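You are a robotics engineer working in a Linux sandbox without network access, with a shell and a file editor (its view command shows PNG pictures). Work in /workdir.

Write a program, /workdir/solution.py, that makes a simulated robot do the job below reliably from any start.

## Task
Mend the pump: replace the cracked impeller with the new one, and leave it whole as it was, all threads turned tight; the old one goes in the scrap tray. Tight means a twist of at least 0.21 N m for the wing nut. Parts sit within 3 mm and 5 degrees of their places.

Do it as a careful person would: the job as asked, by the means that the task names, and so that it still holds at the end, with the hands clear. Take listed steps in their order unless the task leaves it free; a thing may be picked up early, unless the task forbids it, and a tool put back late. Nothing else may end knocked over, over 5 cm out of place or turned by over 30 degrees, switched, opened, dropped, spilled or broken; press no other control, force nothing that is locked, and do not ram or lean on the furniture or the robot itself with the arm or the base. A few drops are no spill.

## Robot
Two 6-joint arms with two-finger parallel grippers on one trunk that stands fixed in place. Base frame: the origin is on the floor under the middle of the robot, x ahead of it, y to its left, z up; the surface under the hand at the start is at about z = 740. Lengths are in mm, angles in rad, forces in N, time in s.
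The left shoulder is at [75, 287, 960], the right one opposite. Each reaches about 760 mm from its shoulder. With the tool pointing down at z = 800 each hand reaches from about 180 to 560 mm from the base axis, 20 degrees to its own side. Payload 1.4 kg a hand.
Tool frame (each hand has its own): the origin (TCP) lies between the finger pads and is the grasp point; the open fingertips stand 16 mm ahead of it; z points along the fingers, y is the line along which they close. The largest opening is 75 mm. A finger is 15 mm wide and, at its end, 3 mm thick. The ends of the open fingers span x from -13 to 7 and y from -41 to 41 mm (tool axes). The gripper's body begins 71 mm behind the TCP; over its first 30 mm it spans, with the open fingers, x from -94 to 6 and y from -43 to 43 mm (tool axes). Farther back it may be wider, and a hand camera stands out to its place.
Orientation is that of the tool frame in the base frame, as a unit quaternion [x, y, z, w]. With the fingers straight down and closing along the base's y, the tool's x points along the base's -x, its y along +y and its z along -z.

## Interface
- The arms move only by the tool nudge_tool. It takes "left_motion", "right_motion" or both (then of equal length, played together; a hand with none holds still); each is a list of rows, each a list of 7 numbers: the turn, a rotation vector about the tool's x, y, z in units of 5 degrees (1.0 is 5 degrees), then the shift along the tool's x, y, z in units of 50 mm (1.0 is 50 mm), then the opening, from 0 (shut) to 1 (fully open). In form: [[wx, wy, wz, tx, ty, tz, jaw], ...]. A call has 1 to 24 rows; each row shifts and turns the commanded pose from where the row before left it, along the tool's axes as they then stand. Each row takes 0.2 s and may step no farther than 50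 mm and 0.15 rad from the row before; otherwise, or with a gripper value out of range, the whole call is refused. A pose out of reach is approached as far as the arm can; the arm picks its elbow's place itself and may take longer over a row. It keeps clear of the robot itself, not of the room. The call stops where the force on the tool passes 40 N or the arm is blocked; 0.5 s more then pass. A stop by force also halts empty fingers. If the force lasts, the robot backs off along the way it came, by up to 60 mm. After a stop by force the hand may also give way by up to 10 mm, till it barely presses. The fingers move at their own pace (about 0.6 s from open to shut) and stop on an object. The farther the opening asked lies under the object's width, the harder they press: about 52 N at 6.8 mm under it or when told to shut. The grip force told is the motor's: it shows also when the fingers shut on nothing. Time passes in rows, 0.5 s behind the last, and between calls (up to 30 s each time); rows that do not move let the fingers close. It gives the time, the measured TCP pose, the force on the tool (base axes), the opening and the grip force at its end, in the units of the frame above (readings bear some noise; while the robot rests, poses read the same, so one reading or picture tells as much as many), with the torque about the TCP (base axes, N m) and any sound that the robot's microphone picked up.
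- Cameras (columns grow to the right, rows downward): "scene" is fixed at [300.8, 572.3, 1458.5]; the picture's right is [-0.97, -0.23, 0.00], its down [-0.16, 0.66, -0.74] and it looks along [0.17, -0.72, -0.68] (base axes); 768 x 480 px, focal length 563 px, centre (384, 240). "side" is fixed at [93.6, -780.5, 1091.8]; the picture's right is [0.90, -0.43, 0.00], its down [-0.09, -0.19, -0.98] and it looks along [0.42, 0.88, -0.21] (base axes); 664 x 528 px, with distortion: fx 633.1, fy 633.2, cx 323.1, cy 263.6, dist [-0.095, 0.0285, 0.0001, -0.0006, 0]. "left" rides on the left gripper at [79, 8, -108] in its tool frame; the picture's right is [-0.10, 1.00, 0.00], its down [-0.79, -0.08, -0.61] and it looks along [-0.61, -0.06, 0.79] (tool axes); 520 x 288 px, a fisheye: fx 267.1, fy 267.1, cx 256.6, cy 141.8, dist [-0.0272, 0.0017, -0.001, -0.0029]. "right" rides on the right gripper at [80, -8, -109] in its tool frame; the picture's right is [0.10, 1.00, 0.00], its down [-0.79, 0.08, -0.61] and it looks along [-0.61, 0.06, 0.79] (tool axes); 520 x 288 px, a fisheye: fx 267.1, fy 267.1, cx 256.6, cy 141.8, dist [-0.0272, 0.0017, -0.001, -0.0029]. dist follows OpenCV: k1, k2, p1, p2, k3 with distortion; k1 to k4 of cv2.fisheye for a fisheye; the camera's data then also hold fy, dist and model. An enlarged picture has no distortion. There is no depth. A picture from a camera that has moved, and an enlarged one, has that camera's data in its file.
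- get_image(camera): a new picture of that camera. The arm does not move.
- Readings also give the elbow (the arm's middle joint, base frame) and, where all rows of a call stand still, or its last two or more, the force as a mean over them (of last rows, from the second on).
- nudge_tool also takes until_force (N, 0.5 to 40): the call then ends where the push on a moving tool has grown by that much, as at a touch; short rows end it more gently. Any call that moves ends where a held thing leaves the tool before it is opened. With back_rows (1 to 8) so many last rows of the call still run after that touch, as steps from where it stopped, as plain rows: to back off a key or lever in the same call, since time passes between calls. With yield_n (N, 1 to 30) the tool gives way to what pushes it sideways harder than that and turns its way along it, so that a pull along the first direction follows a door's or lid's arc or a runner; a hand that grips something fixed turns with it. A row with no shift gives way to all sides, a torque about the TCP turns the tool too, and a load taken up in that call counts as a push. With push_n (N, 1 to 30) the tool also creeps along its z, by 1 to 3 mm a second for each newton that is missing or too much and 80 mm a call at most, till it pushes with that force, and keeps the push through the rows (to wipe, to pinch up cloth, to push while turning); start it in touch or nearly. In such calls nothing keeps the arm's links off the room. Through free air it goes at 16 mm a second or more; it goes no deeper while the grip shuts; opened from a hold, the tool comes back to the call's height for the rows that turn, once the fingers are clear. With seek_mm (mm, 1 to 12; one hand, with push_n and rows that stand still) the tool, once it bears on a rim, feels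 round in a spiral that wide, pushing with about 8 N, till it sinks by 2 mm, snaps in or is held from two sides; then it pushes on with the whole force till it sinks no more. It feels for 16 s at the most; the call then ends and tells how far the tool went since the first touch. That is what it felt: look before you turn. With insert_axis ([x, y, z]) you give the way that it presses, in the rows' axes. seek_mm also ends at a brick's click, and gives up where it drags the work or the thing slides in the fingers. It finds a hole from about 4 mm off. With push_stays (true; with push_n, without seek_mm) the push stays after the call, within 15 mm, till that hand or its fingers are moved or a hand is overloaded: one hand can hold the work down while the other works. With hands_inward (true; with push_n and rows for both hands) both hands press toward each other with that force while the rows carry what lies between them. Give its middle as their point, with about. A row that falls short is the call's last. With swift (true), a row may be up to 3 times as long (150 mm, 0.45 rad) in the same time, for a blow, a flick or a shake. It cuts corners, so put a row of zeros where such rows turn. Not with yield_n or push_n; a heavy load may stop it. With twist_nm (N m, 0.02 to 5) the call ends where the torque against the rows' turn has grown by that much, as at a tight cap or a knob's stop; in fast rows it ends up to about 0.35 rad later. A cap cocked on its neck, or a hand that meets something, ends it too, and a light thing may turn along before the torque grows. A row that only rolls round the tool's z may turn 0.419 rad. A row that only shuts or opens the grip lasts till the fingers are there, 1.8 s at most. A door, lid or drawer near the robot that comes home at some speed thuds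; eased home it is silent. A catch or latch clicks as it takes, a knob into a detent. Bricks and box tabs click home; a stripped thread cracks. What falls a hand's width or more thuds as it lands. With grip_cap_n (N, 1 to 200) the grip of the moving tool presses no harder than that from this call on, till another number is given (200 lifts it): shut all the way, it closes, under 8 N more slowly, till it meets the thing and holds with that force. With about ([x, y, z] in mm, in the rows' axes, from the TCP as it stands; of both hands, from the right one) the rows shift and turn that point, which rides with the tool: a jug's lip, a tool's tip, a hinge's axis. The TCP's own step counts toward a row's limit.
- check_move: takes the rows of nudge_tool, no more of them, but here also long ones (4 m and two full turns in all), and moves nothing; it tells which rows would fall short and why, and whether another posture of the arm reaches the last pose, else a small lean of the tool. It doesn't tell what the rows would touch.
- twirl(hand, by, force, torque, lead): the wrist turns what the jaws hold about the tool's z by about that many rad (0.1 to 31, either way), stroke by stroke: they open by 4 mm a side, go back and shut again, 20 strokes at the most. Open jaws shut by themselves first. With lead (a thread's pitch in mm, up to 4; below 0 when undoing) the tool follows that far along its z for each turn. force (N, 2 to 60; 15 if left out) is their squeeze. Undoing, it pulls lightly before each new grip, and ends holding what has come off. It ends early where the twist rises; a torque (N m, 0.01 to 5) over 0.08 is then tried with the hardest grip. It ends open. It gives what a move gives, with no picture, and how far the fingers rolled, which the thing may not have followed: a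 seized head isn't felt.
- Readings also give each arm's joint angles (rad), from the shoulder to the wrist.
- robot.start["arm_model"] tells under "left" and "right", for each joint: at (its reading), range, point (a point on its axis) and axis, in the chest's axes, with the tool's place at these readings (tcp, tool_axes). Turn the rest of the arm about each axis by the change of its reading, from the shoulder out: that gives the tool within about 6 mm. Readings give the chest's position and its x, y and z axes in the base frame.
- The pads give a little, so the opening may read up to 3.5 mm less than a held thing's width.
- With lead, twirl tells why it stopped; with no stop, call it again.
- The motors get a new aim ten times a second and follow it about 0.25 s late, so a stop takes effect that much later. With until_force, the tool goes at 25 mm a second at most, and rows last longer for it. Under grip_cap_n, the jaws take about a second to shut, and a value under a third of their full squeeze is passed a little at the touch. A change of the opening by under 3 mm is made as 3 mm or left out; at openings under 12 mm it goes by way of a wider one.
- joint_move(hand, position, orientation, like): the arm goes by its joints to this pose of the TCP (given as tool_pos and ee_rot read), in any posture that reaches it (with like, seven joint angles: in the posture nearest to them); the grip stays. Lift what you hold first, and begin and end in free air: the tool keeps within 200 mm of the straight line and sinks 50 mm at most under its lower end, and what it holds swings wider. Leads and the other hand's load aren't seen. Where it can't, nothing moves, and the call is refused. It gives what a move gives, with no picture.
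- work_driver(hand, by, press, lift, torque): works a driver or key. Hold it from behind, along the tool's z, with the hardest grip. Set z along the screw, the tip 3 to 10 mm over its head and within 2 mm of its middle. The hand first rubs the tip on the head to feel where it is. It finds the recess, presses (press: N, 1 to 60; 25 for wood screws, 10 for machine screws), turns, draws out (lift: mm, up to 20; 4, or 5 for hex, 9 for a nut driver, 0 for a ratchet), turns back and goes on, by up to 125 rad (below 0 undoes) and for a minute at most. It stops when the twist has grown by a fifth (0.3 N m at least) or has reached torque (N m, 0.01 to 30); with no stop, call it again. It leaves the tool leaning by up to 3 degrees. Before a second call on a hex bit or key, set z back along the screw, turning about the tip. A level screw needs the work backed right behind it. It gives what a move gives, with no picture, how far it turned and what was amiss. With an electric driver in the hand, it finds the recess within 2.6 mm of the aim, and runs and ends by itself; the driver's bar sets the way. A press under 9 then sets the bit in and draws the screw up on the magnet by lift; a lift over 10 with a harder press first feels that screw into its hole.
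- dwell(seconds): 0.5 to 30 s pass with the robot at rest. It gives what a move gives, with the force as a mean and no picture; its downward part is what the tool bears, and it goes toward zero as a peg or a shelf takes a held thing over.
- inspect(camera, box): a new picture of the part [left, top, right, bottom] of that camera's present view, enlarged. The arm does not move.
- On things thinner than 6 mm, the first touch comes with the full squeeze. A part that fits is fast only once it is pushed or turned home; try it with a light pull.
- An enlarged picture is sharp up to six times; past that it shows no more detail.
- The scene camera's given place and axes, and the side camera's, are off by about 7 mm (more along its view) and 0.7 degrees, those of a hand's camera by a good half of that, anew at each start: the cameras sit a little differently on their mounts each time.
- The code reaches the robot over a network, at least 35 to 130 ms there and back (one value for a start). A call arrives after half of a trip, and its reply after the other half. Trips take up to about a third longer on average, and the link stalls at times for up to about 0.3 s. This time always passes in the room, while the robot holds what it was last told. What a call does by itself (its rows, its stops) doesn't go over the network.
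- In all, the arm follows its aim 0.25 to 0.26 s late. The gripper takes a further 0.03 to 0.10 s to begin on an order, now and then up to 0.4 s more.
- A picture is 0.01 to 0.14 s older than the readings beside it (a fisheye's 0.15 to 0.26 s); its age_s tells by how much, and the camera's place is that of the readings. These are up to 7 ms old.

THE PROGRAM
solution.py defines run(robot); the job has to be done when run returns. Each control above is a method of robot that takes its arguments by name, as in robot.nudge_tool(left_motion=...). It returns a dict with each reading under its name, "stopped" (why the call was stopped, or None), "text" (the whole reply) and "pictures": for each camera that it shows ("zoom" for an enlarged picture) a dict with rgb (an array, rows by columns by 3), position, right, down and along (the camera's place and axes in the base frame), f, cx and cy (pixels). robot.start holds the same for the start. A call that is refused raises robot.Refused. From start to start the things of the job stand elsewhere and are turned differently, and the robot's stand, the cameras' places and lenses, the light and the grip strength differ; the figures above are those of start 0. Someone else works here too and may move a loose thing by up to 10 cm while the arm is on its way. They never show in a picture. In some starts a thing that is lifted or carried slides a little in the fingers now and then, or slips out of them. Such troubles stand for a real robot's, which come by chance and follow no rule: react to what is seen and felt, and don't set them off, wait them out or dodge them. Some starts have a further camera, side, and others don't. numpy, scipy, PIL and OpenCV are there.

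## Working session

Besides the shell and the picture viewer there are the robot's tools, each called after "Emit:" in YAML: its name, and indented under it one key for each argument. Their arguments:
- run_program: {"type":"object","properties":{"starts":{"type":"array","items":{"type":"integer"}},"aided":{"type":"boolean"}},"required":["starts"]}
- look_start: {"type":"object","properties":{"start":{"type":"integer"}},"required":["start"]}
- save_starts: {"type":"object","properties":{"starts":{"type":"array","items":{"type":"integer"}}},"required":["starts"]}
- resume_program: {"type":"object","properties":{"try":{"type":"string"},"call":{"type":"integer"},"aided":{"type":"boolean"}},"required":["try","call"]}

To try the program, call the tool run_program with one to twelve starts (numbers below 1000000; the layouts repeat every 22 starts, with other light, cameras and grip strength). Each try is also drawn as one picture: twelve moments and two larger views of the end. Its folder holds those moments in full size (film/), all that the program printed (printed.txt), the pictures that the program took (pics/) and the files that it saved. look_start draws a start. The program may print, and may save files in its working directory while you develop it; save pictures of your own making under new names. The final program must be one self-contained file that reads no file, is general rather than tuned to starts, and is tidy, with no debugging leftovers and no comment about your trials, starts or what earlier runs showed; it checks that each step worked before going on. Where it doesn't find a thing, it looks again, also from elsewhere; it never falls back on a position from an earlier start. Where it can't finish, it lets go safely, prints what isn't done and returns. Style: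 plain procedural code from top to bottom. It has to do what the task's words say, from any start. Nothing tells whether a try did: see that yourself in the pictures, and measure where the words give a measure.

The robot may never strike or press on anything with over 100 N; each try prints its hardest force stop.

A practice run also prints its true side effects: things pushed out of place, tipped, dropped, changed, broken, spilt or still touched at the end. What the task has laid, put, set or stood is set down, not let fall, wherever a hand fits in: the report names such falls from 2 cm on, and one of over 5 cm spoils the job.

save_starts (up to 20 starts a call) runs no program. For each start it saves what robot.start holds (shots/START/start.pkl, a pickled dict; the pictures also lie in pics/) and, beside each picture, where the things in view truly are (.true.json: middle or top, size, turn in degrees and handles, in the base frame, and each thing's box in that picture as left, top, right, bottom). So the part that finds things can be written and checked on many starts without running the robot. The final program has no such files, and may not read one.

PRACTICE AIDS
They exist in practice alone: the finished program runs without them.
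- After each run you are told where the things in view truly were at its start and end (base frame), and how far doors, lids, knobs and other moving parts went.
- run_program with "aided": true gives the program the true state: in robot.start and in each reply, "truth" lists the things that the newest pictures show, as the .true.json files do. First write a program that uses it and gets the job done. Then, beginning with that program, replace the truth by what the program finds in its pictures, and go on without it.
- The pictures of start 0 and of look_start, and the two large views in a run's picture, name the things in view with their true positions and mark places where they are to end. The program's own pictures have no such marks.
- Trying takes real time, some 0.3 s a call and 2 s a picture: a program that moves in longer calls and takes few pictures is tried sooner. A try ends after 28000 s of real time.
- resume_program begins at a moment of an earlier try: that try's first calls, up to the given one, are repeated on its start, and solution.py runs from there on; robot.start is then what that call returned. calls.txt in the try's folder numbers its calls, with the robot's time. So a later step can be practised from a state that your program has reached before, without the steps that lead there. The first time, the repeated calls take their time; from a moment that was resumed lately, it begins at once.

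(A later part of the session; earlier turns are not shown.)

```bash
cd /workdir; cat $(ls -d runs/* | tail -1)/log.txt | sed 's/  */ /g'
```

```text
2.6 cmd [0. 0. 0. 0. 0. 0.] q [ 2.4 -16.8 3.8 12.2 7.2 4.7] lag [ -2.4 16.8 -3.8 -12.2 -7.2 -4.7] [-3.3, -0.7, 0.2] [-0.03, 0.04, -0.03] 
3.4 cmd [ 2. 6. -6. 4. 3. 3.] q [ 2.4 -9.8 3.8 12.2 7.2 4.7] lag [-0.4 15.8 -9.8 -8.2 -4.2 -1.7] [-2.8, 0.4, -0.1] [-0.05, 0.03, -0.05] 
4.2 cmd [ 4. 12. -12. 8. 6. 6.] q [ 4.4 -4.8 3.8 12.2 8.2 4.7] lag [ -0.4 16.8 -15.8 -4.2 -2.2 1.3] [-3.2, -0.5, -0.7] [-0.04, 0.04, -0.01] 
5.0 cmd [ 6. 18. -18. 12. 9. 9.] q [ 6.4 0.2 1.8 12.2 8.2 4.7] lag [ -0.4 17.8 -19.8 -0.2 0.8 4.3] [-3.1, -1.1, 0.2] [-0.01, 0.01, -0.02] 
5.8 cmd [ 8. 24. -24. 16. 12. 12.] q [ 6.4 4.2 -3.2 12.2 8.2 8.7] lag [ 1.6 19.8 -20.8 3.8 3.8 3.3] [-4.1, -0.3, -1.1] [0.02, -0.02, 0.02] 
6.6 cmd [ 10. 30. -30. 20. 15. 15.] q [ 8.4 18.2 -22.2 19.2 14.2 13.7] lag [ 1.6 11.8 -7.8 0.8 0.8 1.3] [-2.2, -1.0, 0.5] [0.03, -0.01, 0.03] 
7.4 cmd [ 12. 36. -36. 24. 18. 18.] q [ 9.4 18.2 -22.2 19.2 14.2 13.7] lag [ 2.6 17.8 -13.8 4.8 3.8 4.3] [-1.6, -1.2, 0.1] [0.07, 0.01, 0.04] 
8.2 cmd [ 14. 42. -42. 28. 21. 21.] q [ 9.4 23.2 -22.2 19.2 14.2 15.7] lag [ 4.6 18.8 -19.8 8.8 6.8 5.3] [-3.5, -0.8, -0.2] [0.02, -0.02, 0.07] 
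9.0 cmd [ 12. 36. -36. 24. 18. 18.] q [ 9.4 23.2 -22.2 19.2 14.2 13.7] lag [ 2.6 12.8 -13.8 4.8 3.8 4.3] [-3.7, -1.2, 0.1] [0.02, -0.05, 0.03] 
9.8 cmd [ 10. 30. -30. 20. 15. 15.] q [ 6.4 21.2 -22.2 19.2 10.2 13.7] lag [ 3.6 8.8 -7.8 0.8 4.8 1.3] [1.8, 0.7, 0.5] [-0.04, 0.06, -0.03] 
10.6 cmd [ 8. 24. -24. 16. 12. 12.] q [ 6.4 21.2 -24.2 19.2 12.2 13.7] lag [ 1.6 2.8 0.2 -3.2 -0.2 -1.7] [-0.7, -0.9, -0.5] [-0.02, -0.02, -0.04] 
11.5 cmd [ 6. 18. -18. 12. 9. 9.] q [ 8.4 21.2 -18.2 12.2 10.2 11.7] lag [-2.4 -3.2 0.2 -0.2 -1.2 -2.7] [4.5, 1.3, -0.1] [-0.04, 0.05, -0.06] 
12.3 cmd [ 4. 12. -12. 8. 6. 6.] q [ 4.4 21.2 -18.2 12.2 12.2 11.7] lag [-0.4 -9.2 6.2 -4.2 -6.2 -5.7] [-0.3, -0.8, 0.1] [-0.01, -0.04, -0.03] 
13.1 cmd [ 2. 6. -6. 4. 3. 3.] q [ 4.4 21.2 -15.2 8.2 7.2 8.7] lag [ -2.4 -15.2 9.2 -4.2 -4.2 -5.7] [3.0, 1.0, 0.8] [-0.03, -0.01, -0.06] 
13.9 cmd [0. 0. 0. 0. 0. 0.] q [ 4.4 19.2 -15.2 10.2 7.2 6.7] lag [ -4.4 -19.2 15.2 -10.2 -7.2 -6.7] [3.1, 1.5, 0.2] [0.0, -0.02, -0.01] 
14.7 cmd [-2. -6. 6. -4. -3. -3.] q [ 1.4 12.2 -6.2 6.2 3.2 -0.3] lag [ -3.4 -18.2 12.2 -10.2 -6.2 -2.7] [4.3, 1.4, -0.7] [-0.03, 0.03, -0.02] 
15.5 cmd [ -4. -12. 12. -8. -6. -6.] q [ 1.4 12.2 -6.2 6.2 3.2 -0.3] lag [ -5.4 -24.2 18.2 -14.2 -9.2 -5.7] [3.8, 1.3, 0.1] [-0.01, 0.04, -0.03] 
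16.3 cmd [ -6. -18. 18. -12. -9. -9.] q [-0.6 -4.8 12.8 -3.8 1.2 -5.3] lag [ -5.4 -13.2 5.2 -8.2 -10.2 -3.7] [-0.8, -0.1, -0.1] [-0.05, -0.05, 0.01] 
17.1 cmd [ -4. -12. 12. -8. -6. -6.] q [-0.6 -4.8 14.8 -3.8 1.2 -5.3] lag [-3.4 -7.2 -2.8 -4.2 -7.2 -0.7] [1.5, -0.2, 0.9] [-0.06, 0.06, -0.04] 
17.9 cmd [-2. -6. 6. -4. -3. -3.] q [-0.6 -4.8 12.8 -3.8 1.2 -5.3] lag [-1.4 -1.2 -6.8 -0.2 -4.2 2.3] [-1.2, 1.2, -0.8] [-0.01, 0.01, -0.05] 
18.7 cmd [0. 0. 0. 0. 0. 0.] q [ 2.4 -4.8 12.8 -3.8 5.2 -0.3] lag [ -2.4 4.8 -12.8 3.8 -5.2 0.3] [-0.8, 0.0, -0.4] [-0.01, 0.02, 0.04] 
19.5 cmd [ 2. 6. -6. 4. 3. 3.] q [ 1.4 -2.8 5.8 -0.8 3.2 -0.3] lag [ 0.6 8.8 -11.8 4.8 -0.2 3.3] [-3.4, -1.0, -0.2] [0.02, 0.0, 0.02] 
20.3 cmd [ 4. 12. -12. 8. 6. 6.] q [4.4 0.2 1.8 1.2 5.2 1.7] lag [ -0.4 11.8 -13.8 6.8 0.8 4.3] [-6.1, -2.2, -1.7] [0.1, -0.05, 0.06] 
21.1 cmd [ 6. 18. -18. 12. 9. 9.] q [ 2.4 2.2 -3.2 3.2 3.2 2.7] lag [ 3.6 15.8 -14.8 8.8 5.8 6.3] [-3.7, -0.4, -0.6] [0.03, -0.03, 0.03] 
21.9 cmd [ 8. 24. -24. 16. 12. 12.] q [ 4.4 12.2 -15.2 12.2 8.2 9.7] lag [ 3.6 11.8 -8.8 3.8 3.8 2.3] [-4.2, -1.1, -1.9] [0.04, -0.03, 0.02] 
22.7 cmd [ 10. 30. -30. 20. 15. 15.] q [ 6.4 14.2 -17.2 12.2 8.2 9.7] lag [ 3.6 15.8 -12.8 7.8 6.8 5.3] [-2.8, -1.6, -0.1] [0.02, -0.05, 0.06] 
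jointmove
23.5 cmd [0. 0. 0. 0. 0. 0.] q [ -0.6 14.2 -10.2 6.2 1.2 1.7] lag [ 0.6 -14.2 10.2 -6.2 -1.2 -1.7] [3.1, 0.4, -0.2] [-0.05, 0.07, -0.03] 
24.7 cmd [16. 48. 48. 32. 24. 24.] q [ 9.4 32.2 42.8 24.2 15.2 16.7] lag [ 6.6 15.8 5.2 7.8 8.8 7.3] [-1.9, -1.5, 0.9] [0.01, -0.05, 0.06] 
25.9 cmd [0. 0. 0. 0. 0. 0.] q [ 4.4 23.2 10.8 12.2 10.2 6.7] lag [ -4.4 -23.2 -10.8 -12.2 -10.2 -6.7] [0.4, -0.2, -1.6] [-0.05, 0.0, -0.02] 
27.1 cmd [16. 48. 48. 32. 24. 24.] q [ 9.4 33.2 42.8 20.2 14.2 16.7] lag [ 6.6 14.8 5.2 11.8 9.8 7.3] [1.3, 0.8, 2.1] [0.05, 0.01, 0.04] 
28.0 cmd [100. 100. 100. 100. 100. 100.] q [95.4 87.2 92.8 92.2 90.2 93.7] lag [ 4.6 12.8 7.2 7.8 9.8 6.3] [2.6, -0.7, 1.7] [0.04, 0.06, 0.05] 
29.2 cmd [116. 148. 148. 132. 124. 124.] q [109.4 138.2 132.8 129.2 113.2 116.7] lag [ 6.6 9.8 15.2 2.8 10.8 7.3] [2.6, 0.9, 0.4] [0.07, -0.03, 0.03] 
30.4 cmd [100. 100. 100. 100. 100. 100.] q [100.4 117.2 104.8 108.2 104.2 105.7] lag [ -0.4 -17.2 -4.8 -8.2 -4.2 -5.7] [3.2, 1.4, -1.5] [-0.03, 0.08, -0.04] 
31.6 cmd [116. 148. 148. 132. 124. 124.] q [111.4 134.2 139.8 129.2 118.2 114.7] lag [ 4.6 13.8 8.2 2.8 5.8 9.3] [-0.5, -0.8, 0.0] [0.05, -0.01, 0.01] 
touch
33.6 cmd [ 21.1 -38.3 502.1 -464.5 5.4 20.4] q [ 27.4 -20.8 490.8 -450.8 17.2 25.7] lag [ -6.3 -17.5 11.3 -13.7 -11.8 -5.3] [4.9, 1.5, -0.7] [-0.02, 0.09, 0.0] 
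{'until_force': 4}
36.0 cmd [0. 0. 0. 0. 0. 0.] q [ 4.3 80.5 25.7 -104.3 9.8 5.3] lag [ -4.3 -80.5 -25.7 104.3 -9.8 -5.3] [-1.8, -0.4, -0.3] [-0.02, 0.02, 0.01] stopped in row 9 (right hand): the force on the tool changed by as much as was asked; the commanded pose now lies on the row's line, as far along as the tool got
[380.5, -199.6, 771.2] ["stopped in row 9 (right hand): the force on the tool changed by as much as was asked; the commanded pose now lies on the row's line, as far along as the tool got"]
37.3 cmd [ 4.3 80.5 25.7 -104.3 9.8 5.3] q [ 4.3 80.5 27.7 -106.3 9.8 5.3] lag [ 0. 0. -2. 2. 0. 0.] [0.1, 0.6, -0.3] [-0.02, 0.02, 0.0] 
38.9 cmd [0. 0. 0. 0. 0. 0.] q [ -2.7 15.5 21.7 -22.3 -2.2 -3.7] lag [ 2.7 -15.5 -21.7 22.3 2.2 3.7] [1.0, 1.5, -3.2] [-0.04, -0.07, -0.07] 
40.1 cmd [ 16. -48. -48. 32. 24. 24.] q [ 6.3 -32.5 -27.3 10.7 4.8 12.3] lag [ 9.7 -15.5 -20.7 21.3 19.2 11.7] [-0.2, -0.9, -2.0] [0.05, -0.06, 0.04] 
41.3 cmd [0. 0. 0. 0. 0. 0.] q [ -2.7 -12.5 0.7 -2.3 -7.2 -1.7] lag [ 2.7 12.5 -0.7 2.3 7.2 1.7] [-0.8, 0.3, 2.3] [-0.04, -0.01, -0.02] 
42.5 cmd [ 16. -48. -48. 32. 24. 24.] q [ 8.3 -34.5 -30.3 17.7 4.8 12.3] lag [ 7.7 -13.5 -17.7 14.3 19.2 11.7] [3.4, 0.8, -1.7] [-0.01, 0.05, -0.04] 
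43.8 cmd [0. 0. 0. 0. 0. 0.] q [ -2.7 -13.5 7.7 -7.3 -2.2 0.3] lag [ 2.7 13.5 -7.7 7.3 2.2 -0.3] [-3.3, -1.6, 1.4] [0.03, -0.06, 0.01] 
{'until_force': 8}
46.3 cmd [0. 0. 0. 0. 0. 0.] q [ 1.3 76.5 35.7 -118.3 -4.2 0.3] lag [ -1.3 -76.5 -35.7 118.3 4.2 -0.3] [3.4, 0.6, -0.8] [0.01, 0.06, 0.02] stopped in row 10 (right hand): the force on the tool changed by as much as was asked; the commanded pose now lies on the row's line, as far along as the tool got
[380.4, -199.0, 770.8] ["stopped in row 10 (right hand): the force on the tool changed by as much as was asked; the commanded pose now lies on the row's line, as far along as the tool got"]
47.5 cmd [ 1.3 76.5 35.7 -118.3 -4.2 0.3] q [ -0.7 76.5 37.7 -118.3 -4.2 0.3] lag [ 2. 0. -2. 0. 0. 0.] [2.5, 0.6, 1.5] [-0.05, 0.07, -0.04] 
49.1 cmd [0. 0. 0. 0. 0. 0.] q [ -2.7 15.5 16.7 -14.3 -4.2 -1.7] lag [ 2.7 -15.5 -16.7 14.3 4.2 1.7] [-1.0, -0.1, -2.9] [0.03, -0.07, -0.03] 
50.3 cmd [ 16. -48. -48. 32. 24. 24.] q [ 8.3 -31.5 -30.3 17.7 11.8 16.3] lag [ 7.7 -16.5 -17.7 14.3 12.2 7.7] [0.1, -1.1, -2.1] [0.05, -0.04, 0.04] 
51.6 cmd [0. 0. 0. 0. 0. 0.] q [-0.7 -8.5 -6.3 8.7 -0.2 0.3] lag [ 0.7 8.5 6.3 -8.7 0.2 -0.3] [-0.2, 0.2, 2.6] [-0.04, 0.08, -0.06] 
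52.8 cmd [ 16. -48. -48. 32. 24. 24.] q [ 6.3 -31.5 -32.3 18.7 11.8 9.3] lag [ 9.7 -16.5 -15.7 13.3 12.2 14.7] [-0.7, 0.2, -2.0] [0.03, -0.03, 0.01] 
53.9 cmd [0. 0. 0. 0. 0. 0.] q [-4.7 -5.5 -9.3 8.7 -0.2 -3.7] lag [ 4.7 5.5 9.3 -8.7 0.2 3.7] [1.2, 0.1, 1.6] [-0.03, 0.06, -0.03] 
{'push_n': 5}
57.3 cmd [0. 0. 0. 0. 0. 0.] q [ -2.7 104.5 -6.3 -92.3 -0.2 -1.7] lag [ 2.7 -104.5 6.3 92.3 0.2 1.7] [-3.6, -0.3, 5.5] [0.13, 0.04, 0.05] 
[386.8, -198.9, 769.8] []
58.5 cmd [ -2.7 104.5 -6.3 -92.3 -0.2 -1.7] q [ -2.7 104.5 -7.3 -92.3 -0.2 -1.7] lag [0. 0. 1. 0. 0. 0.] [-3.4, -2.0, 5.5] [0.13, 0.05, 0.05] 
60.1 cmd [0. 0. 0. 0. 0. 0.] q [ -2.7 40.5 -6.3 -36.3 -0.2 -1.7] lag [ 2.7 -40.5 6.3 36.3 0.2 1.7] [2.0, 1.6, -0.8] [-0.01, -0.08, 0.01] 
61.3 cmd [ 16. -48. -48. 32. 24. 24.] q [ 15.3 -8.5 -27.3 -10.3 13.8 21.3] lag [ 0.7 -39.5 -20.7 42.3 10.2 2.7] [0.1, -0.6, -2.1] [0.04, 0.0, 0.03] 
62.5 cmd [0. 0. 0. 0. 0. 0.] q [ 1.3 19.5 -6.3 -26.3 2.8 0.3] lag [ -1.3 -19.5 6.3 26.3 -2.8 -0.3] [-2.8, 0.2, 0.4] [0.01, -0.05, -0.04] 
63.7 cmd [ 16. -48. -48. 32. 24. 24.] q [ 8.3 -6.5 -34.3 -5.3 11.8 16.3] lag [ 7.7 -41.5 -13.7 37.3 12.2 7.7] [-0.3, 0.0, -3.1] [0.03, -0.06, 0.05] 
64.9 cmd [0. 0. 0. 0. 0. 0.] q [ 1.3 12.5 -2.3 -26.3 -0.2 2.3] lag [ -1.3 -12.5 2.3 26.3 0.2 -2.3] [0.7, 1.2, 2.3] [-0.07, 0.08, 0.04] 
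```

```bash
cd /workdir; ls; ls dev runs; wc -l dev/*.py; cat dev/k1.py
```

```text
dev
pics
runs
shots
solution.py
start0
v
dev:
common.py
e1.py
e2.py
e3.py
geo0.py
k1.py
kin0.py
mounts.pkl
shape.pkl
t1.py
t2.py
t3.py
t4.py
t5.py
t6.py
t7.py
views.pkl
vis0.py
x_base.py

runs:
003_start0
004_start0
005_start0
005_start22
006_start0
006_start1
006_start14
006_start2
006_start22
006_start3
006_start4
006_start5
006_start6
006_start8
007_start0
   23 dev/common.py
   21 dev/e1.py
   10 dev/e2.py
   25 dev/e3.py
   71 dev/geo0.py
   25 dev/k1.py
   34 dev/kin0.py
   13 dev/t1.py
   11 dev/t2.py
   48 dev/t3.py
    9 dev/t4.py
   56 dev/t5.py
   29 dev/t6.py
   21 dev/t7.py
   88 dev/vis0.py
   38 dev/x_base.py
  522 total
import numpy as np, cv2, pickle, sys
from scipy.spatial.transform import Rotation as Rot
np.set_printoptions(precision=1,suppress=True,linewidth=200)
JOINTS=[0,1,3,4,5,6]
def turn(v): return Rot.from_rotvec(v).as_matrix()
def rotvec(R): return Rot.from_matrix(R).as_rotvec()
def frame(R=np.eye(3),p=(0,0,0)):
    T=np.eye(4);T[:3,:3]=R;T[:3,3]=p;return T
def inv(T): return frame(T[:3,:3].T,-T[:3,:3].T@T[:3,3])
def ori(yaw,lean=0): return turn([0,0,np.radians(yaw)])@turn([0,-np.radians(lean),0])@np.diag([-1.,1,-1])
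def forward(m,q):
    R=np.eye(3);t=np.array([0,0,960.]);ax=[];pt=[]
    for k,j in enumerate(JOINTS):
        a=np.array(m['axis'][j]);a/=np.linalg.norm(a);p=np.array(m['point'][j]);ax.append(R@a);pt.append(R@p+t)
        Rj=turn(a*(q[k]-m['at'][j]));t=t+R@(p-Rj@p);R=R@Rj
    T=frame(R@Rot.from_matrix(np.array(m['tool_axes']).T).as_matrix(),R@m['tcp']+t)
    return T,np.r_[np.cross(ax,T[:3,3]-pt).T,np.array(ax).T]
def inverse(m,T,q):
    for i in range(30):
        F,J=forward(m,q);e=np.r_[T[:3,3]-F[:3,3],rotvec(T[:3,:3]@F[:3,:3].T)]
        d=np.linalg.solve(J,e);q=q+d*min(1,.3/abs(d).max())
        if abs(d).max()<1e-6:break
    return q
def torows(Ts,jaw):
    return [[*map(float,np.degrees(rotvec(D[:3,:3]))/5),*map(float,D[:3,3]/50),jaw] for D in (inv(a)@b for a,b in zip(Ts,Ts[1:]))]
```

```bash
cd /workdir; cat dev/vis0.py; cat dev/geo0.py; cat dev/common.py; cat dev/x_base.py
```

```text
import numpy as np, cv2
from scipy.spatial import ConvexHull
from scipy.spatial.transform import Rotation as Rot
from scipy.ndimage import map_coordinates
def turn(v): return Rot.from_rotvec(v).as_matrix()
def frame(R=np.eye(3),p=(0,0,0)):
    T=np.eye(4);T[:3,:3]=R;T[:3,3]=p;return T
def apply(T,P): return np.asarray(P)@T[:3,:3].T+T[:3,3]
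def inv(T): return frame(T[:3,:3].T,-T[:3,:3].T@T[:3,3])
def cam_frame(pic): 
    R=Rot.from_matrix(np.array([pic['right'],pic['down'],pic['along']]).T).as_matrix()
    return frame(R,pic['position'])
def project(pic,Q):
    r=np.maximum(np.hypot(Q[...,0],Q[...,1]),1e-9); m=pic.get('model')
    if m=='fisheye':
        th=np.arctan2(r,Q[...,2]);k=pic['dist'];t2=np.minimum(th*th,2.0)
        s=th*(1+t2*(k[0]+t2*(k[1]+t2*(k[2]+t2*k[3]))))/r
    else:
        s=1/np.maximum(Q[...,2],1e-3)
        if m=='radial':
            t2=np.minimum((r*s)**2,1.);k=pic['dist'];s=s*(1+t2*(k[0]+t2*k[1]))
    return np.stack([pic['cx']-.5+pic['f']*Q[...,0]*s,pic['cy']-.5+pic.get('fy',pic['f'])*Q[...,1]*s],-1)
def ray(pic,uv):
    uv=np.asarray(uv,float);x=(uv[...,0]+.5-pic['cx'])/pic['f'];y=(uv[...,1]+.5-pic['cy'])/pic.get('fy',pic['f'])
    rd=np.maximum(np.hypot(x,y),1e-9)
    if pic.get('model')=='fisheye':
        th=rd.copy();k=pic['dist']
        for _ in range(6):
            t2=th*th;th=rd/(1+t2*(k[0]+t2*(k[1]+t2*(k[2]+t2*k[3]))))
    else: th=np.arctan(rd)
    return np.stack([x/rd*np.sin(th),y/rd*np.sin(th),np.cos(th)],-1)
def ring(r,z,x=0,y=0,n=48,ph=0):
    a=np.arange(n)*2*np.pi/n+ph;return np.c_[x+r*np.cos(a),y+r*np.sin(a),np.full(n,z)]
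def solid(name,V,tracked=True,blocks=True):
    V=np.vstack(V);H=ConvexHull(V);E=[]
    for i,(s,nb) in enumerate(zip(H.simplices,H.neighbors)):
        for k in range(3):
            if nb[k]>i and H.equations[i,:3]@H.equations[nb[k],:3]<1-1e-7: E.append((s[k-1],s[k-2],i,nb[k]))
    E=np.array(E)
    return dict(name=name,V=V,ia=E[:,0],ib=E[:,1],f1=H.equations[E[:,2]],f2=H.equations[E[:,3]],planes=np.unique(H.equations.round(6),axis=0),tracked=tracked,blocks=blocks)
def hidden(solids,eye,P,margin=0.15):
    out=np.zeros(len(P),bool)
    for s in solids:
        if not s['blocks']: continue
        pl=s['planes'];a=pl[:,:3]@eye+pl[:,3]+margin;b=P@pl[:,:3].T+pl[:,3]+margin
        with np.errstate(divide='ignore',invalid='ignore'): t=a/(a-b)
        lo=np.where((a>0)&(b<=0),t,0).max(1);hi=np.where((a<=0)&(b>0),t,1).min(1)
        out|=(lo<hi)&~((a>0)&(b>0)).any(1)
    return out
def contour(solids,eye,f,gap=4.,crease=0.8):
    P=[];D=[];I=[]
    for k,s in enumerate(solids):
        if not s['tracked']: continue
        v1=s['f1'][:,:3]@eye+s['f1'][:,3]>0;v2=s['f2'][:,:3]@eye+s['f2'][:,3]>0
        sharp=(s['f1'][:,:3]*s['f2'][:,:3]).sum(1)<crease
        e=np.flatnonzero((v1!=v2)|(v1&v2&sharp))
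        A=s['V'][s['ia'][e]];B=s['V'][s['ib'][e]]
        M=(A+B)/2-eye;dist=np.linalg.norm(M,axis=1)
        L=np.linalg.norm(np.cross(B-A,M),axis=1)/dist**2*f/gap
        c=np.r_[0,np.cumsum(L)];u=np.arange(.5,c[-1]);j=np.searchsorted(c,u)-1;t=(u-c[j])/L[j]
        P.append(A[j]+(B-A)[j]*t[:,None]);D.append((B-A)[j]/np.linalg.norm((B-A)[j],axis=1)[:,None])
        I.append(np.c_[np.full(len(j),k),s['ia'][e][j],s['ib'][e][j],t,(v1!=v2)[e][j]])
    P,D,I=np.vstack(P),np.vstack(D),np.vstack(I)
    ok=~hidden(solids,eye,P)
    return P[ok],D[ok],I[ok]
def draw(pic,T,solids,scale=1,im=None,col=(0,255,0),gap=3):
    if im is None: im=cv2.resize(pic['rgb'],None,fx=scale,fy=scale,interpolation=cv2.INTER_CUBIC)
    P,D,I=contour(solids,T[:3,3],pic['f']*scale,gap)
    Q=apply(inv(T),P);uv=(project(pic,Q[Q[:,2]>5])+.5)*scale-.5
    for u,v in np.round(uv).astype(int):
        if 0<=u<im.shape[1] and 0<=v<im.shape[0]: im[v,u]=col
    return im
def features(pic,sigma=0.8):
    x=np.sqrt(cv2.GaussianBlur(pic['rgb'].astype(np.float32),(0,0),sigma)+8)
    F=np.dstack([x.mean(2),(x[...,0]-x[...,2])*1.2,(x[...,0]+x[...,2])-2*x[...,1]])
    return cv2.Sobel(F,-1,1,0,scale=1/8),cv2.Sobel(F,-1,0,1,scale=1/8)
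def search(G,uv,nr,reach,pull=None):
    s=np.arange(-reach,reach+.01,.5,dtype=np.float32)
    X=(uv[:,0,None]+nr[:,0,None]*s).astype(np.float32);Y=(uv[:,1,None]+nr[:,1,None]*s).astype(np.float32)
    gx=cv2.remap(G[0],X,Y,cv2.INTER_CUBIC);gy=cv2.remap(G[1],X,Y,cv2.INTER_CUBIC)
    a=((gx*nr[:,0,None,None]+gy*nr[:,1,None,None])**2).sum(2);b=((gx*nr[:,1,None,None]-gy*nr[:,0,None,None])**2).sum(2)
    m=np.sqrt(a);good=np.sqrt(np.maximum(a-4*b,0))
    peak=(m[:,1:-1]>m[:,:-2])&(m[:,1:-1]>=m[:,2:])
    sc=peak*good[:,1:-1]/(good[:,1:-1]+.3)*np.exp(-.5*(s[1:-1]/(pull or reach*.6))**2)
    j=sc.argmax(1);i=np.arange(len(j));l,c,r=m[i,j],m[i,j+1],m[i,j+2]
    off=s[j+1]+.5*np.clip(.5*(l-r)/np.minimum(l-2*c+r,-1e-6),-.5,.5)
    g=good[i,j+1]*peak[i,j]
    return off,np.clip((g-.06)/.25,0,1)
from vis0 import *
import vis0
PAR=dict(px=65,py=85,pz=760,pb=.8,fr=40,fz=766,nr=22,hz=792.5,hr=38,cz=836,cb=.8,kr=15.4,kz=855,kb=2.2,bz=813,br1=12.6,bx1=47.5,br2=9.8,bx2=67,bxl=57,br3=10.9,br4=9.3,er=10,ez=822,wx=167,wy=392,wz=755,ox=175,oy=400,nutr=7.5,nutz=845.5,tx=50,ty=60,tz=777,boltr=32.4,boltz=769.3,boltn=4.5,cr=38,lx=15,ly=34,lx2=9,ly2=62.5,lx3=4,ly3=67.5)
def rect(x,y,z,x0=0,y0=0): return np.array([[x0+a*x,y0+b*y,z] for a in(-1,1) for b in(-1,1)],float)
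def alongx(V,s,z): return np.c_[s*V[:,2],V[:,0],V[:,1]+z]
def model(p,light=False):
    globals().update(p)
    solid=(lambda n,V,**k:dict(V=np.vstack(V))) if light else vis0.solid
    S=[solid('plate',[rect(px-pb,py-pb,752),rect(px,py,752+pb),rect(px,py,pz-pb),rect(px-pb,py-pb,pz)]),solid('flange',[ring(fr,pz),ring(fr,fz)]),solid('neck',[ring(nr,fz),ring(nr,hz)]),solid('house',[ring(hr,hz),ring(hr,832)])]
    for s in (-1,1):
        S+=[solid('boss',[alongx(ring(br1,x,n=24),s,bz) for x in (30,bx1)]),solid('pipe',[alongx(ring(br2,x,n=24),s,bz) for x in (bx1,bxl)]),solid('barb',[alongx(ring(r,x,n=24),s,bz) for r,x in ((br3,bxl),(br4,bx2))])]
        S+=[solid('nut',[ring(nutr,z,0,58*s,24) for z in (cz,nutz)]),solid('wing',[rect(1.8,16,z,0,58*s) for z in (838,857)],tracked=False)]
        S+=[solid('lug',[[[a*x,s*y,z] for a in(-1,1) for x,y in((lx,ly),(lx2,ly2),(lx3,ly3)) for z in(ez,832)]])]
        for t in (-1,1):
            S+=[solid('rimx',[rect((ox-wx)/2,oy,z,t*(ox+wx)/2) for z in (752,wz)])] if s>0 else [solid('rimy',[rect(wx,(oy-wy)/2,z,0,t*(oy+wy)/2) for z in (752,wz)])]
            S+=[solid('bolt',[ring(boltn,z,s*boltr*.7071,t*boltr*.7071,6) for z in (fz,boltz)])]
    S+=[solid('cover',[ring(r-b,z,0,y) for z,b in ((832,0),(cz-cb,0),(cz,cb)) for r,y in((cr,0),(er,58),(er,-58))]),solid('knob',[ring(kr,cz),ring(kr,kz-kb),ring(kr-kb,kz)])]
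    S+=[solid('tray',[rect(tx,ty,z,70,-230) for z in (752,tz)],tracked=False)]
    return S
def tool_of(p):
    h=p['cam'];st=p['state'];return frame(Rot.from_quat(st[h+'_ee_rot']).as_matrix(),st[h+'_tool_pos'])
def fingers(gap):
    S=[]
    for s in(-1,1):
        g=gap/2
        S+=[solid('finger',[[[x,s*(g+y),z] for z,xs,ys in((19,(-16,10),(-4,7)),(-15,(-30,10),(-4,15))) for x in xs for y in ys]],tracked=False),
            solid('finger',[[[x,s*(g+y),z] for z,xs,ys in((-15,(-30,10),(-4,15)),(-60,(-94,10),(-4,40))) for x in xs for y in ys]],tracked=False)]
    return S+[solid('hand',[rect(52,60,z,-42) for z in(-55,-130)],tracked=False)]
def measure(p,G,T,S,reach,gap=4):
    P,D,I=contour(S,T[:3,3],p['f'],gap);Q=apply(inv(T),P)
    uv=project(p,Q);H,W=p['rgb'].shape[:2]
    ok=(Q[:,2]>10)&(uv[:,0]>4)&(uv[:,0]<W-5)&(uv[:,1]>4)&(uv[:,1]<H-5)
    if p.get('model')=='fisheye': ok&=np.hypot(uv[:,0]-p['cx'],uv[:,1]-p['cy'])<265
    if p['cam'] in('left','right'):
        M=inv(tool_of(p))@cam_frame(p);ok&=~hidden(fingers(p['state'][p['cam']+'_finger_gap']),M[:3,3],apply(M,Q))
    P,D,I,Q,uv=P[ok],D[ok],I[ok],Q[ok],uv[ok]
    d=project(p,Q+.1*D@T[:3,:3])-uv;d/=np.linalg.norm(d,axis=1)[:,None];nr=d[:,::-1]*[1,-1]
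    off,w=search(G,uv,nr,reach)
    g=np.stack([((project(p,Q+.01*e)-uv)*nr).sum(1)/.01 for e in np.eye(3)],1)@T[:3,:3].T  # px per mm in world
    return P,g,off,w,I
def posejac(P,g,T): return -np.c_[g,np.cross(P-T[:3,3],g)]
def bump(T,x): return frame(turn(x[3:])@T[:3,:3],T[:3,3]+x[:3])
def fit(ps,T,S,sched=(10,7,5,4,3,3),prior=(10,.05)):
    Gs=[features(p,.8) for p in ps]
    for reach in sched:
        J=[];o=[];w=[]
        for p,G in zip(ps,Gs):
            P,g,off,ww,I=measure(p,G,T,S,reach);J.append(posejac(P,g,T));o.append(off);w.append(ww)
        J,o,w=np.vstack(J),np.concatenate(o),np.concatenate(w);x=np.zeros(6)
        for k in range(8):
            c=max(reach*.5*.75**k,.6);W=w/(1+((o-J@x)/c)**2)**2
            A=J.T@(J*W[:,None])+np.diag([prior[0]**-2]*3+[prior[1]**-2]*3)*10;x=np.linalg.solve(A,J.T@(W*o))
        T=bump(T,x)
    return T,(w*(abs(o-J@x)<1)).sum()/len(w),A
def coarse(p,T,S,pivot,amax=8,step=1.):
    G=features(p,1.5);P,D,I=contour(S,T[:3,3],p['f'],8);Q=apply(inv(T),P);uv=project(p,Q);H,W=p['rgb'].shape[:2]
    ok=(Q[:,2]>10)&(uv[:,0]>4)&(uv[:,0]<W-5)&(uv[:,1]>4)&(uv[:,1]<H-5)
    if p['cam'] in('left','right'):
        M=inv(tool_of(p))@cam_frame(p);ok&=~hidden(fingers(p['state'][p['cam']+'_finger_gap']),M[:3,3],apply(M,Q))
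    P,D,Q,uv=P[ok],D[ok],Q[ok],uv[ok];d=project(p,Q+.1*D@T[:3,:3])-uv;ang=np.round((np.arctan2(d[:,1],d[:,0])+np.pi/2)/np.pi*12).astype(int)%12
    maps=[]
    for a in np.arange(12)*np.pi/12:
        n=np.cos(a),np.sin(a);m=np.sqrt(np.maximum(((G[0]*n[0]+G[1]*n[1])**2).sum(2)-4*((G[0]*n[1]-G[1]*n[0])**2).sum(2),0));maps.append(cv2.GaussianBlur(m/(m+.2),(0,0),1.5))
    maps=np.array(maps);rng=np.random.default_rng(0)
    def score(X):
        Rm=Rot.from_rotvec(X[:,3:]).as_matrix();Qs=(np.einsum('kji,knj->kni',Rm,P[None]-pivot-X[:,None,:3])+pivot-T[:3,3])@T[:3,:3]
        u=np.round(project(p,Qs)).astype(int);return maps[ang[None],np.clip(u[...,1],0,H-1),np.clip(u[...,0],0,W-1)].mean(1)
    sg=np.array([6,6,6,.05,.05,.05]);X=rng.normal(size=(4000,6))*sg
    for k in range(7):
        s=score(X);top=X[np.argsort(-s)[:40]];X=np.vstack([top,np.repeat(top,25,0)+rng.normal(size=(1000,6))*sg*.3*.7**k])
    x=top[0];R=turn(x[3:]);return frame(R@T[:3,:3],R@(T[:3,3]-pivot)+pivot+x[:3]),s.max()
import pickle,json,glob,numpy as np,cv2
def load(s):
    d=pickle.load(open(f'/workdir/shots/{s}/start.pkl','rb'))
    T={}
    for f in glob.glob(f'/workdir/shots/{s}/pics/*.true.json'):
        for t in json.load(open(f))['things']:
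            if 'centre' in t:
                T.setdefault(t['name'],[])
                if not any(u['centre']==t['centre'] for u in T[t['name']]): T[t['name']].append(t)
    return d,T
def sheet(ims,cols,path,scale=1):
    h=max(i.shape[0] for i in ims); w=max(i.shape[1] for i in ims)
    rows=(len(ims)+cols-1)//cols
    S=np.zeros((rows*h,cols*w,3),np.uint8)
    for k,i in enumerate(ims):
        if i.ndim==2: i=np.dstack([i]*3)
        S[k//cols*h:k//cols*h+i.shape[0],k%cols*w:k%cols*w+i.shape[1]]=i
    if scale!=1: S=cv2.resize(S,None,fx=scale,fy=scale,interpolation=cv2.INTER_AREA if scale<1 else cv2.INTER_CUBIC)
    cv2.imwrite(path,S[...,::-1])
def pics(run):
    return [e[1] for e in pickle.load(open(f'/workdir/runs/{run}/log.pkl','rb')) if e[0]=='pic']
def label(im,t,s=0.7):
    im=im.copy(); cv2.putText(im,str(t),(5,22),0,s,(255,0,255),2); return im
import numpy as np, cv2, pickle, os, time, sys
from scipy.spatial.transform import Rotation as Rot
np.set_printoptions(precision=2,suppress=True,linewidth=200)
DOWN=np.diag([-1.,1,-1])
S={}
LOG=[]
def init(robot):
    S['robot']=robot; S['r']=robot.start; S['jaw']={h:robot.start[h+'_finger_gap']/75 for h in('left','right')}
def pose(h):
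    r=S['r']; return np.array(r[h+'_tool_pos']),Rot.from_quat(r[h+'_ee_rot']).as_matrix()
def ori(yaw,lean=0):
    return Rot.from_euler('z',yaw,degrees=True).as_matrix()@Rot.from_euler('y',-lean,degrees=True).as_matrix()@DOWN
def rows(p0,R0,p1,R1,jaw,step=30,n=None):
    w=Rot.from_matrix(R0.T@R1).as_rotvec()
    n=n or int(max(1,np.ceil(np.linalg.norm(p1-p0)/step),np.ceil(np.linalg.norm(w)/0.14)))
    out=[];R=R0
    for i in range(n):
        out.append([*(np.degrees(w/n)/5),*(R.T@(p1-p0)/n/50),jaw]); R=R@Rot.from_rotvec(w/n).as_matrix()
    return [[float(x) for x in r] for r in out]
def show(h,r):
    S['r']=r; p,R=pose(h)
    e=Rot.from_matrix(R@DOWN.T).as_euler('ZYX',degrees=True)*[1,-1,1]
    extra=[l for l in r['text'].split('\n') if not l.startswith(('time:','left_','right_','chest','left joints','right joints'))]
    print(f"#{S['robot']._n} t",r['time'],p,e,'F',r[h+'_contact_force'],'T',r[h+'_wrist_torque'],'gap',r[h+'_finger_gap'],r[h+'_grip_force'],r['stopped'] or '',extra or '')
def nud(h,rw,**k):
    for i in range(0,len(rw),24):
        r=S['robot'].nudge_tool(**{h+'_motion':rw[i:i+24]},**k); show(h,r); S['jaw'][h]=rw[-1][6]
        LOG.append(('move',h,rw[i:i+24],k,{a:b for a,b in r.items() if a!='pictures'}))
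    return r
def go(h,p,R,jaw=None,**k):
    step=k.pop('step',30)
    return nud(h,rows(*pose(h),np.array(p,float),R,min(1,S['jaw'][h]) if jaw is None else jaw,step),**k)
def snap(cam,box=None,tag=''):
    r=S['robot'].get_image(camera=cam) if box is None else S['robot'].inspect(camera=cam,box=[int(b) for b in box])
    p=dict(list(r['pictures'].values())[0]); p['cam']=cam; p['tag']=tag; p['state']={a:b for a,b in S['r'].items() if a!='pictures'}; p['truth']=r.get('truth'); p['box']=box
    LOG.append(('pic',p)); return p
def save():
    pickle.dump(LOG,open('log.pkl','wb'))
```

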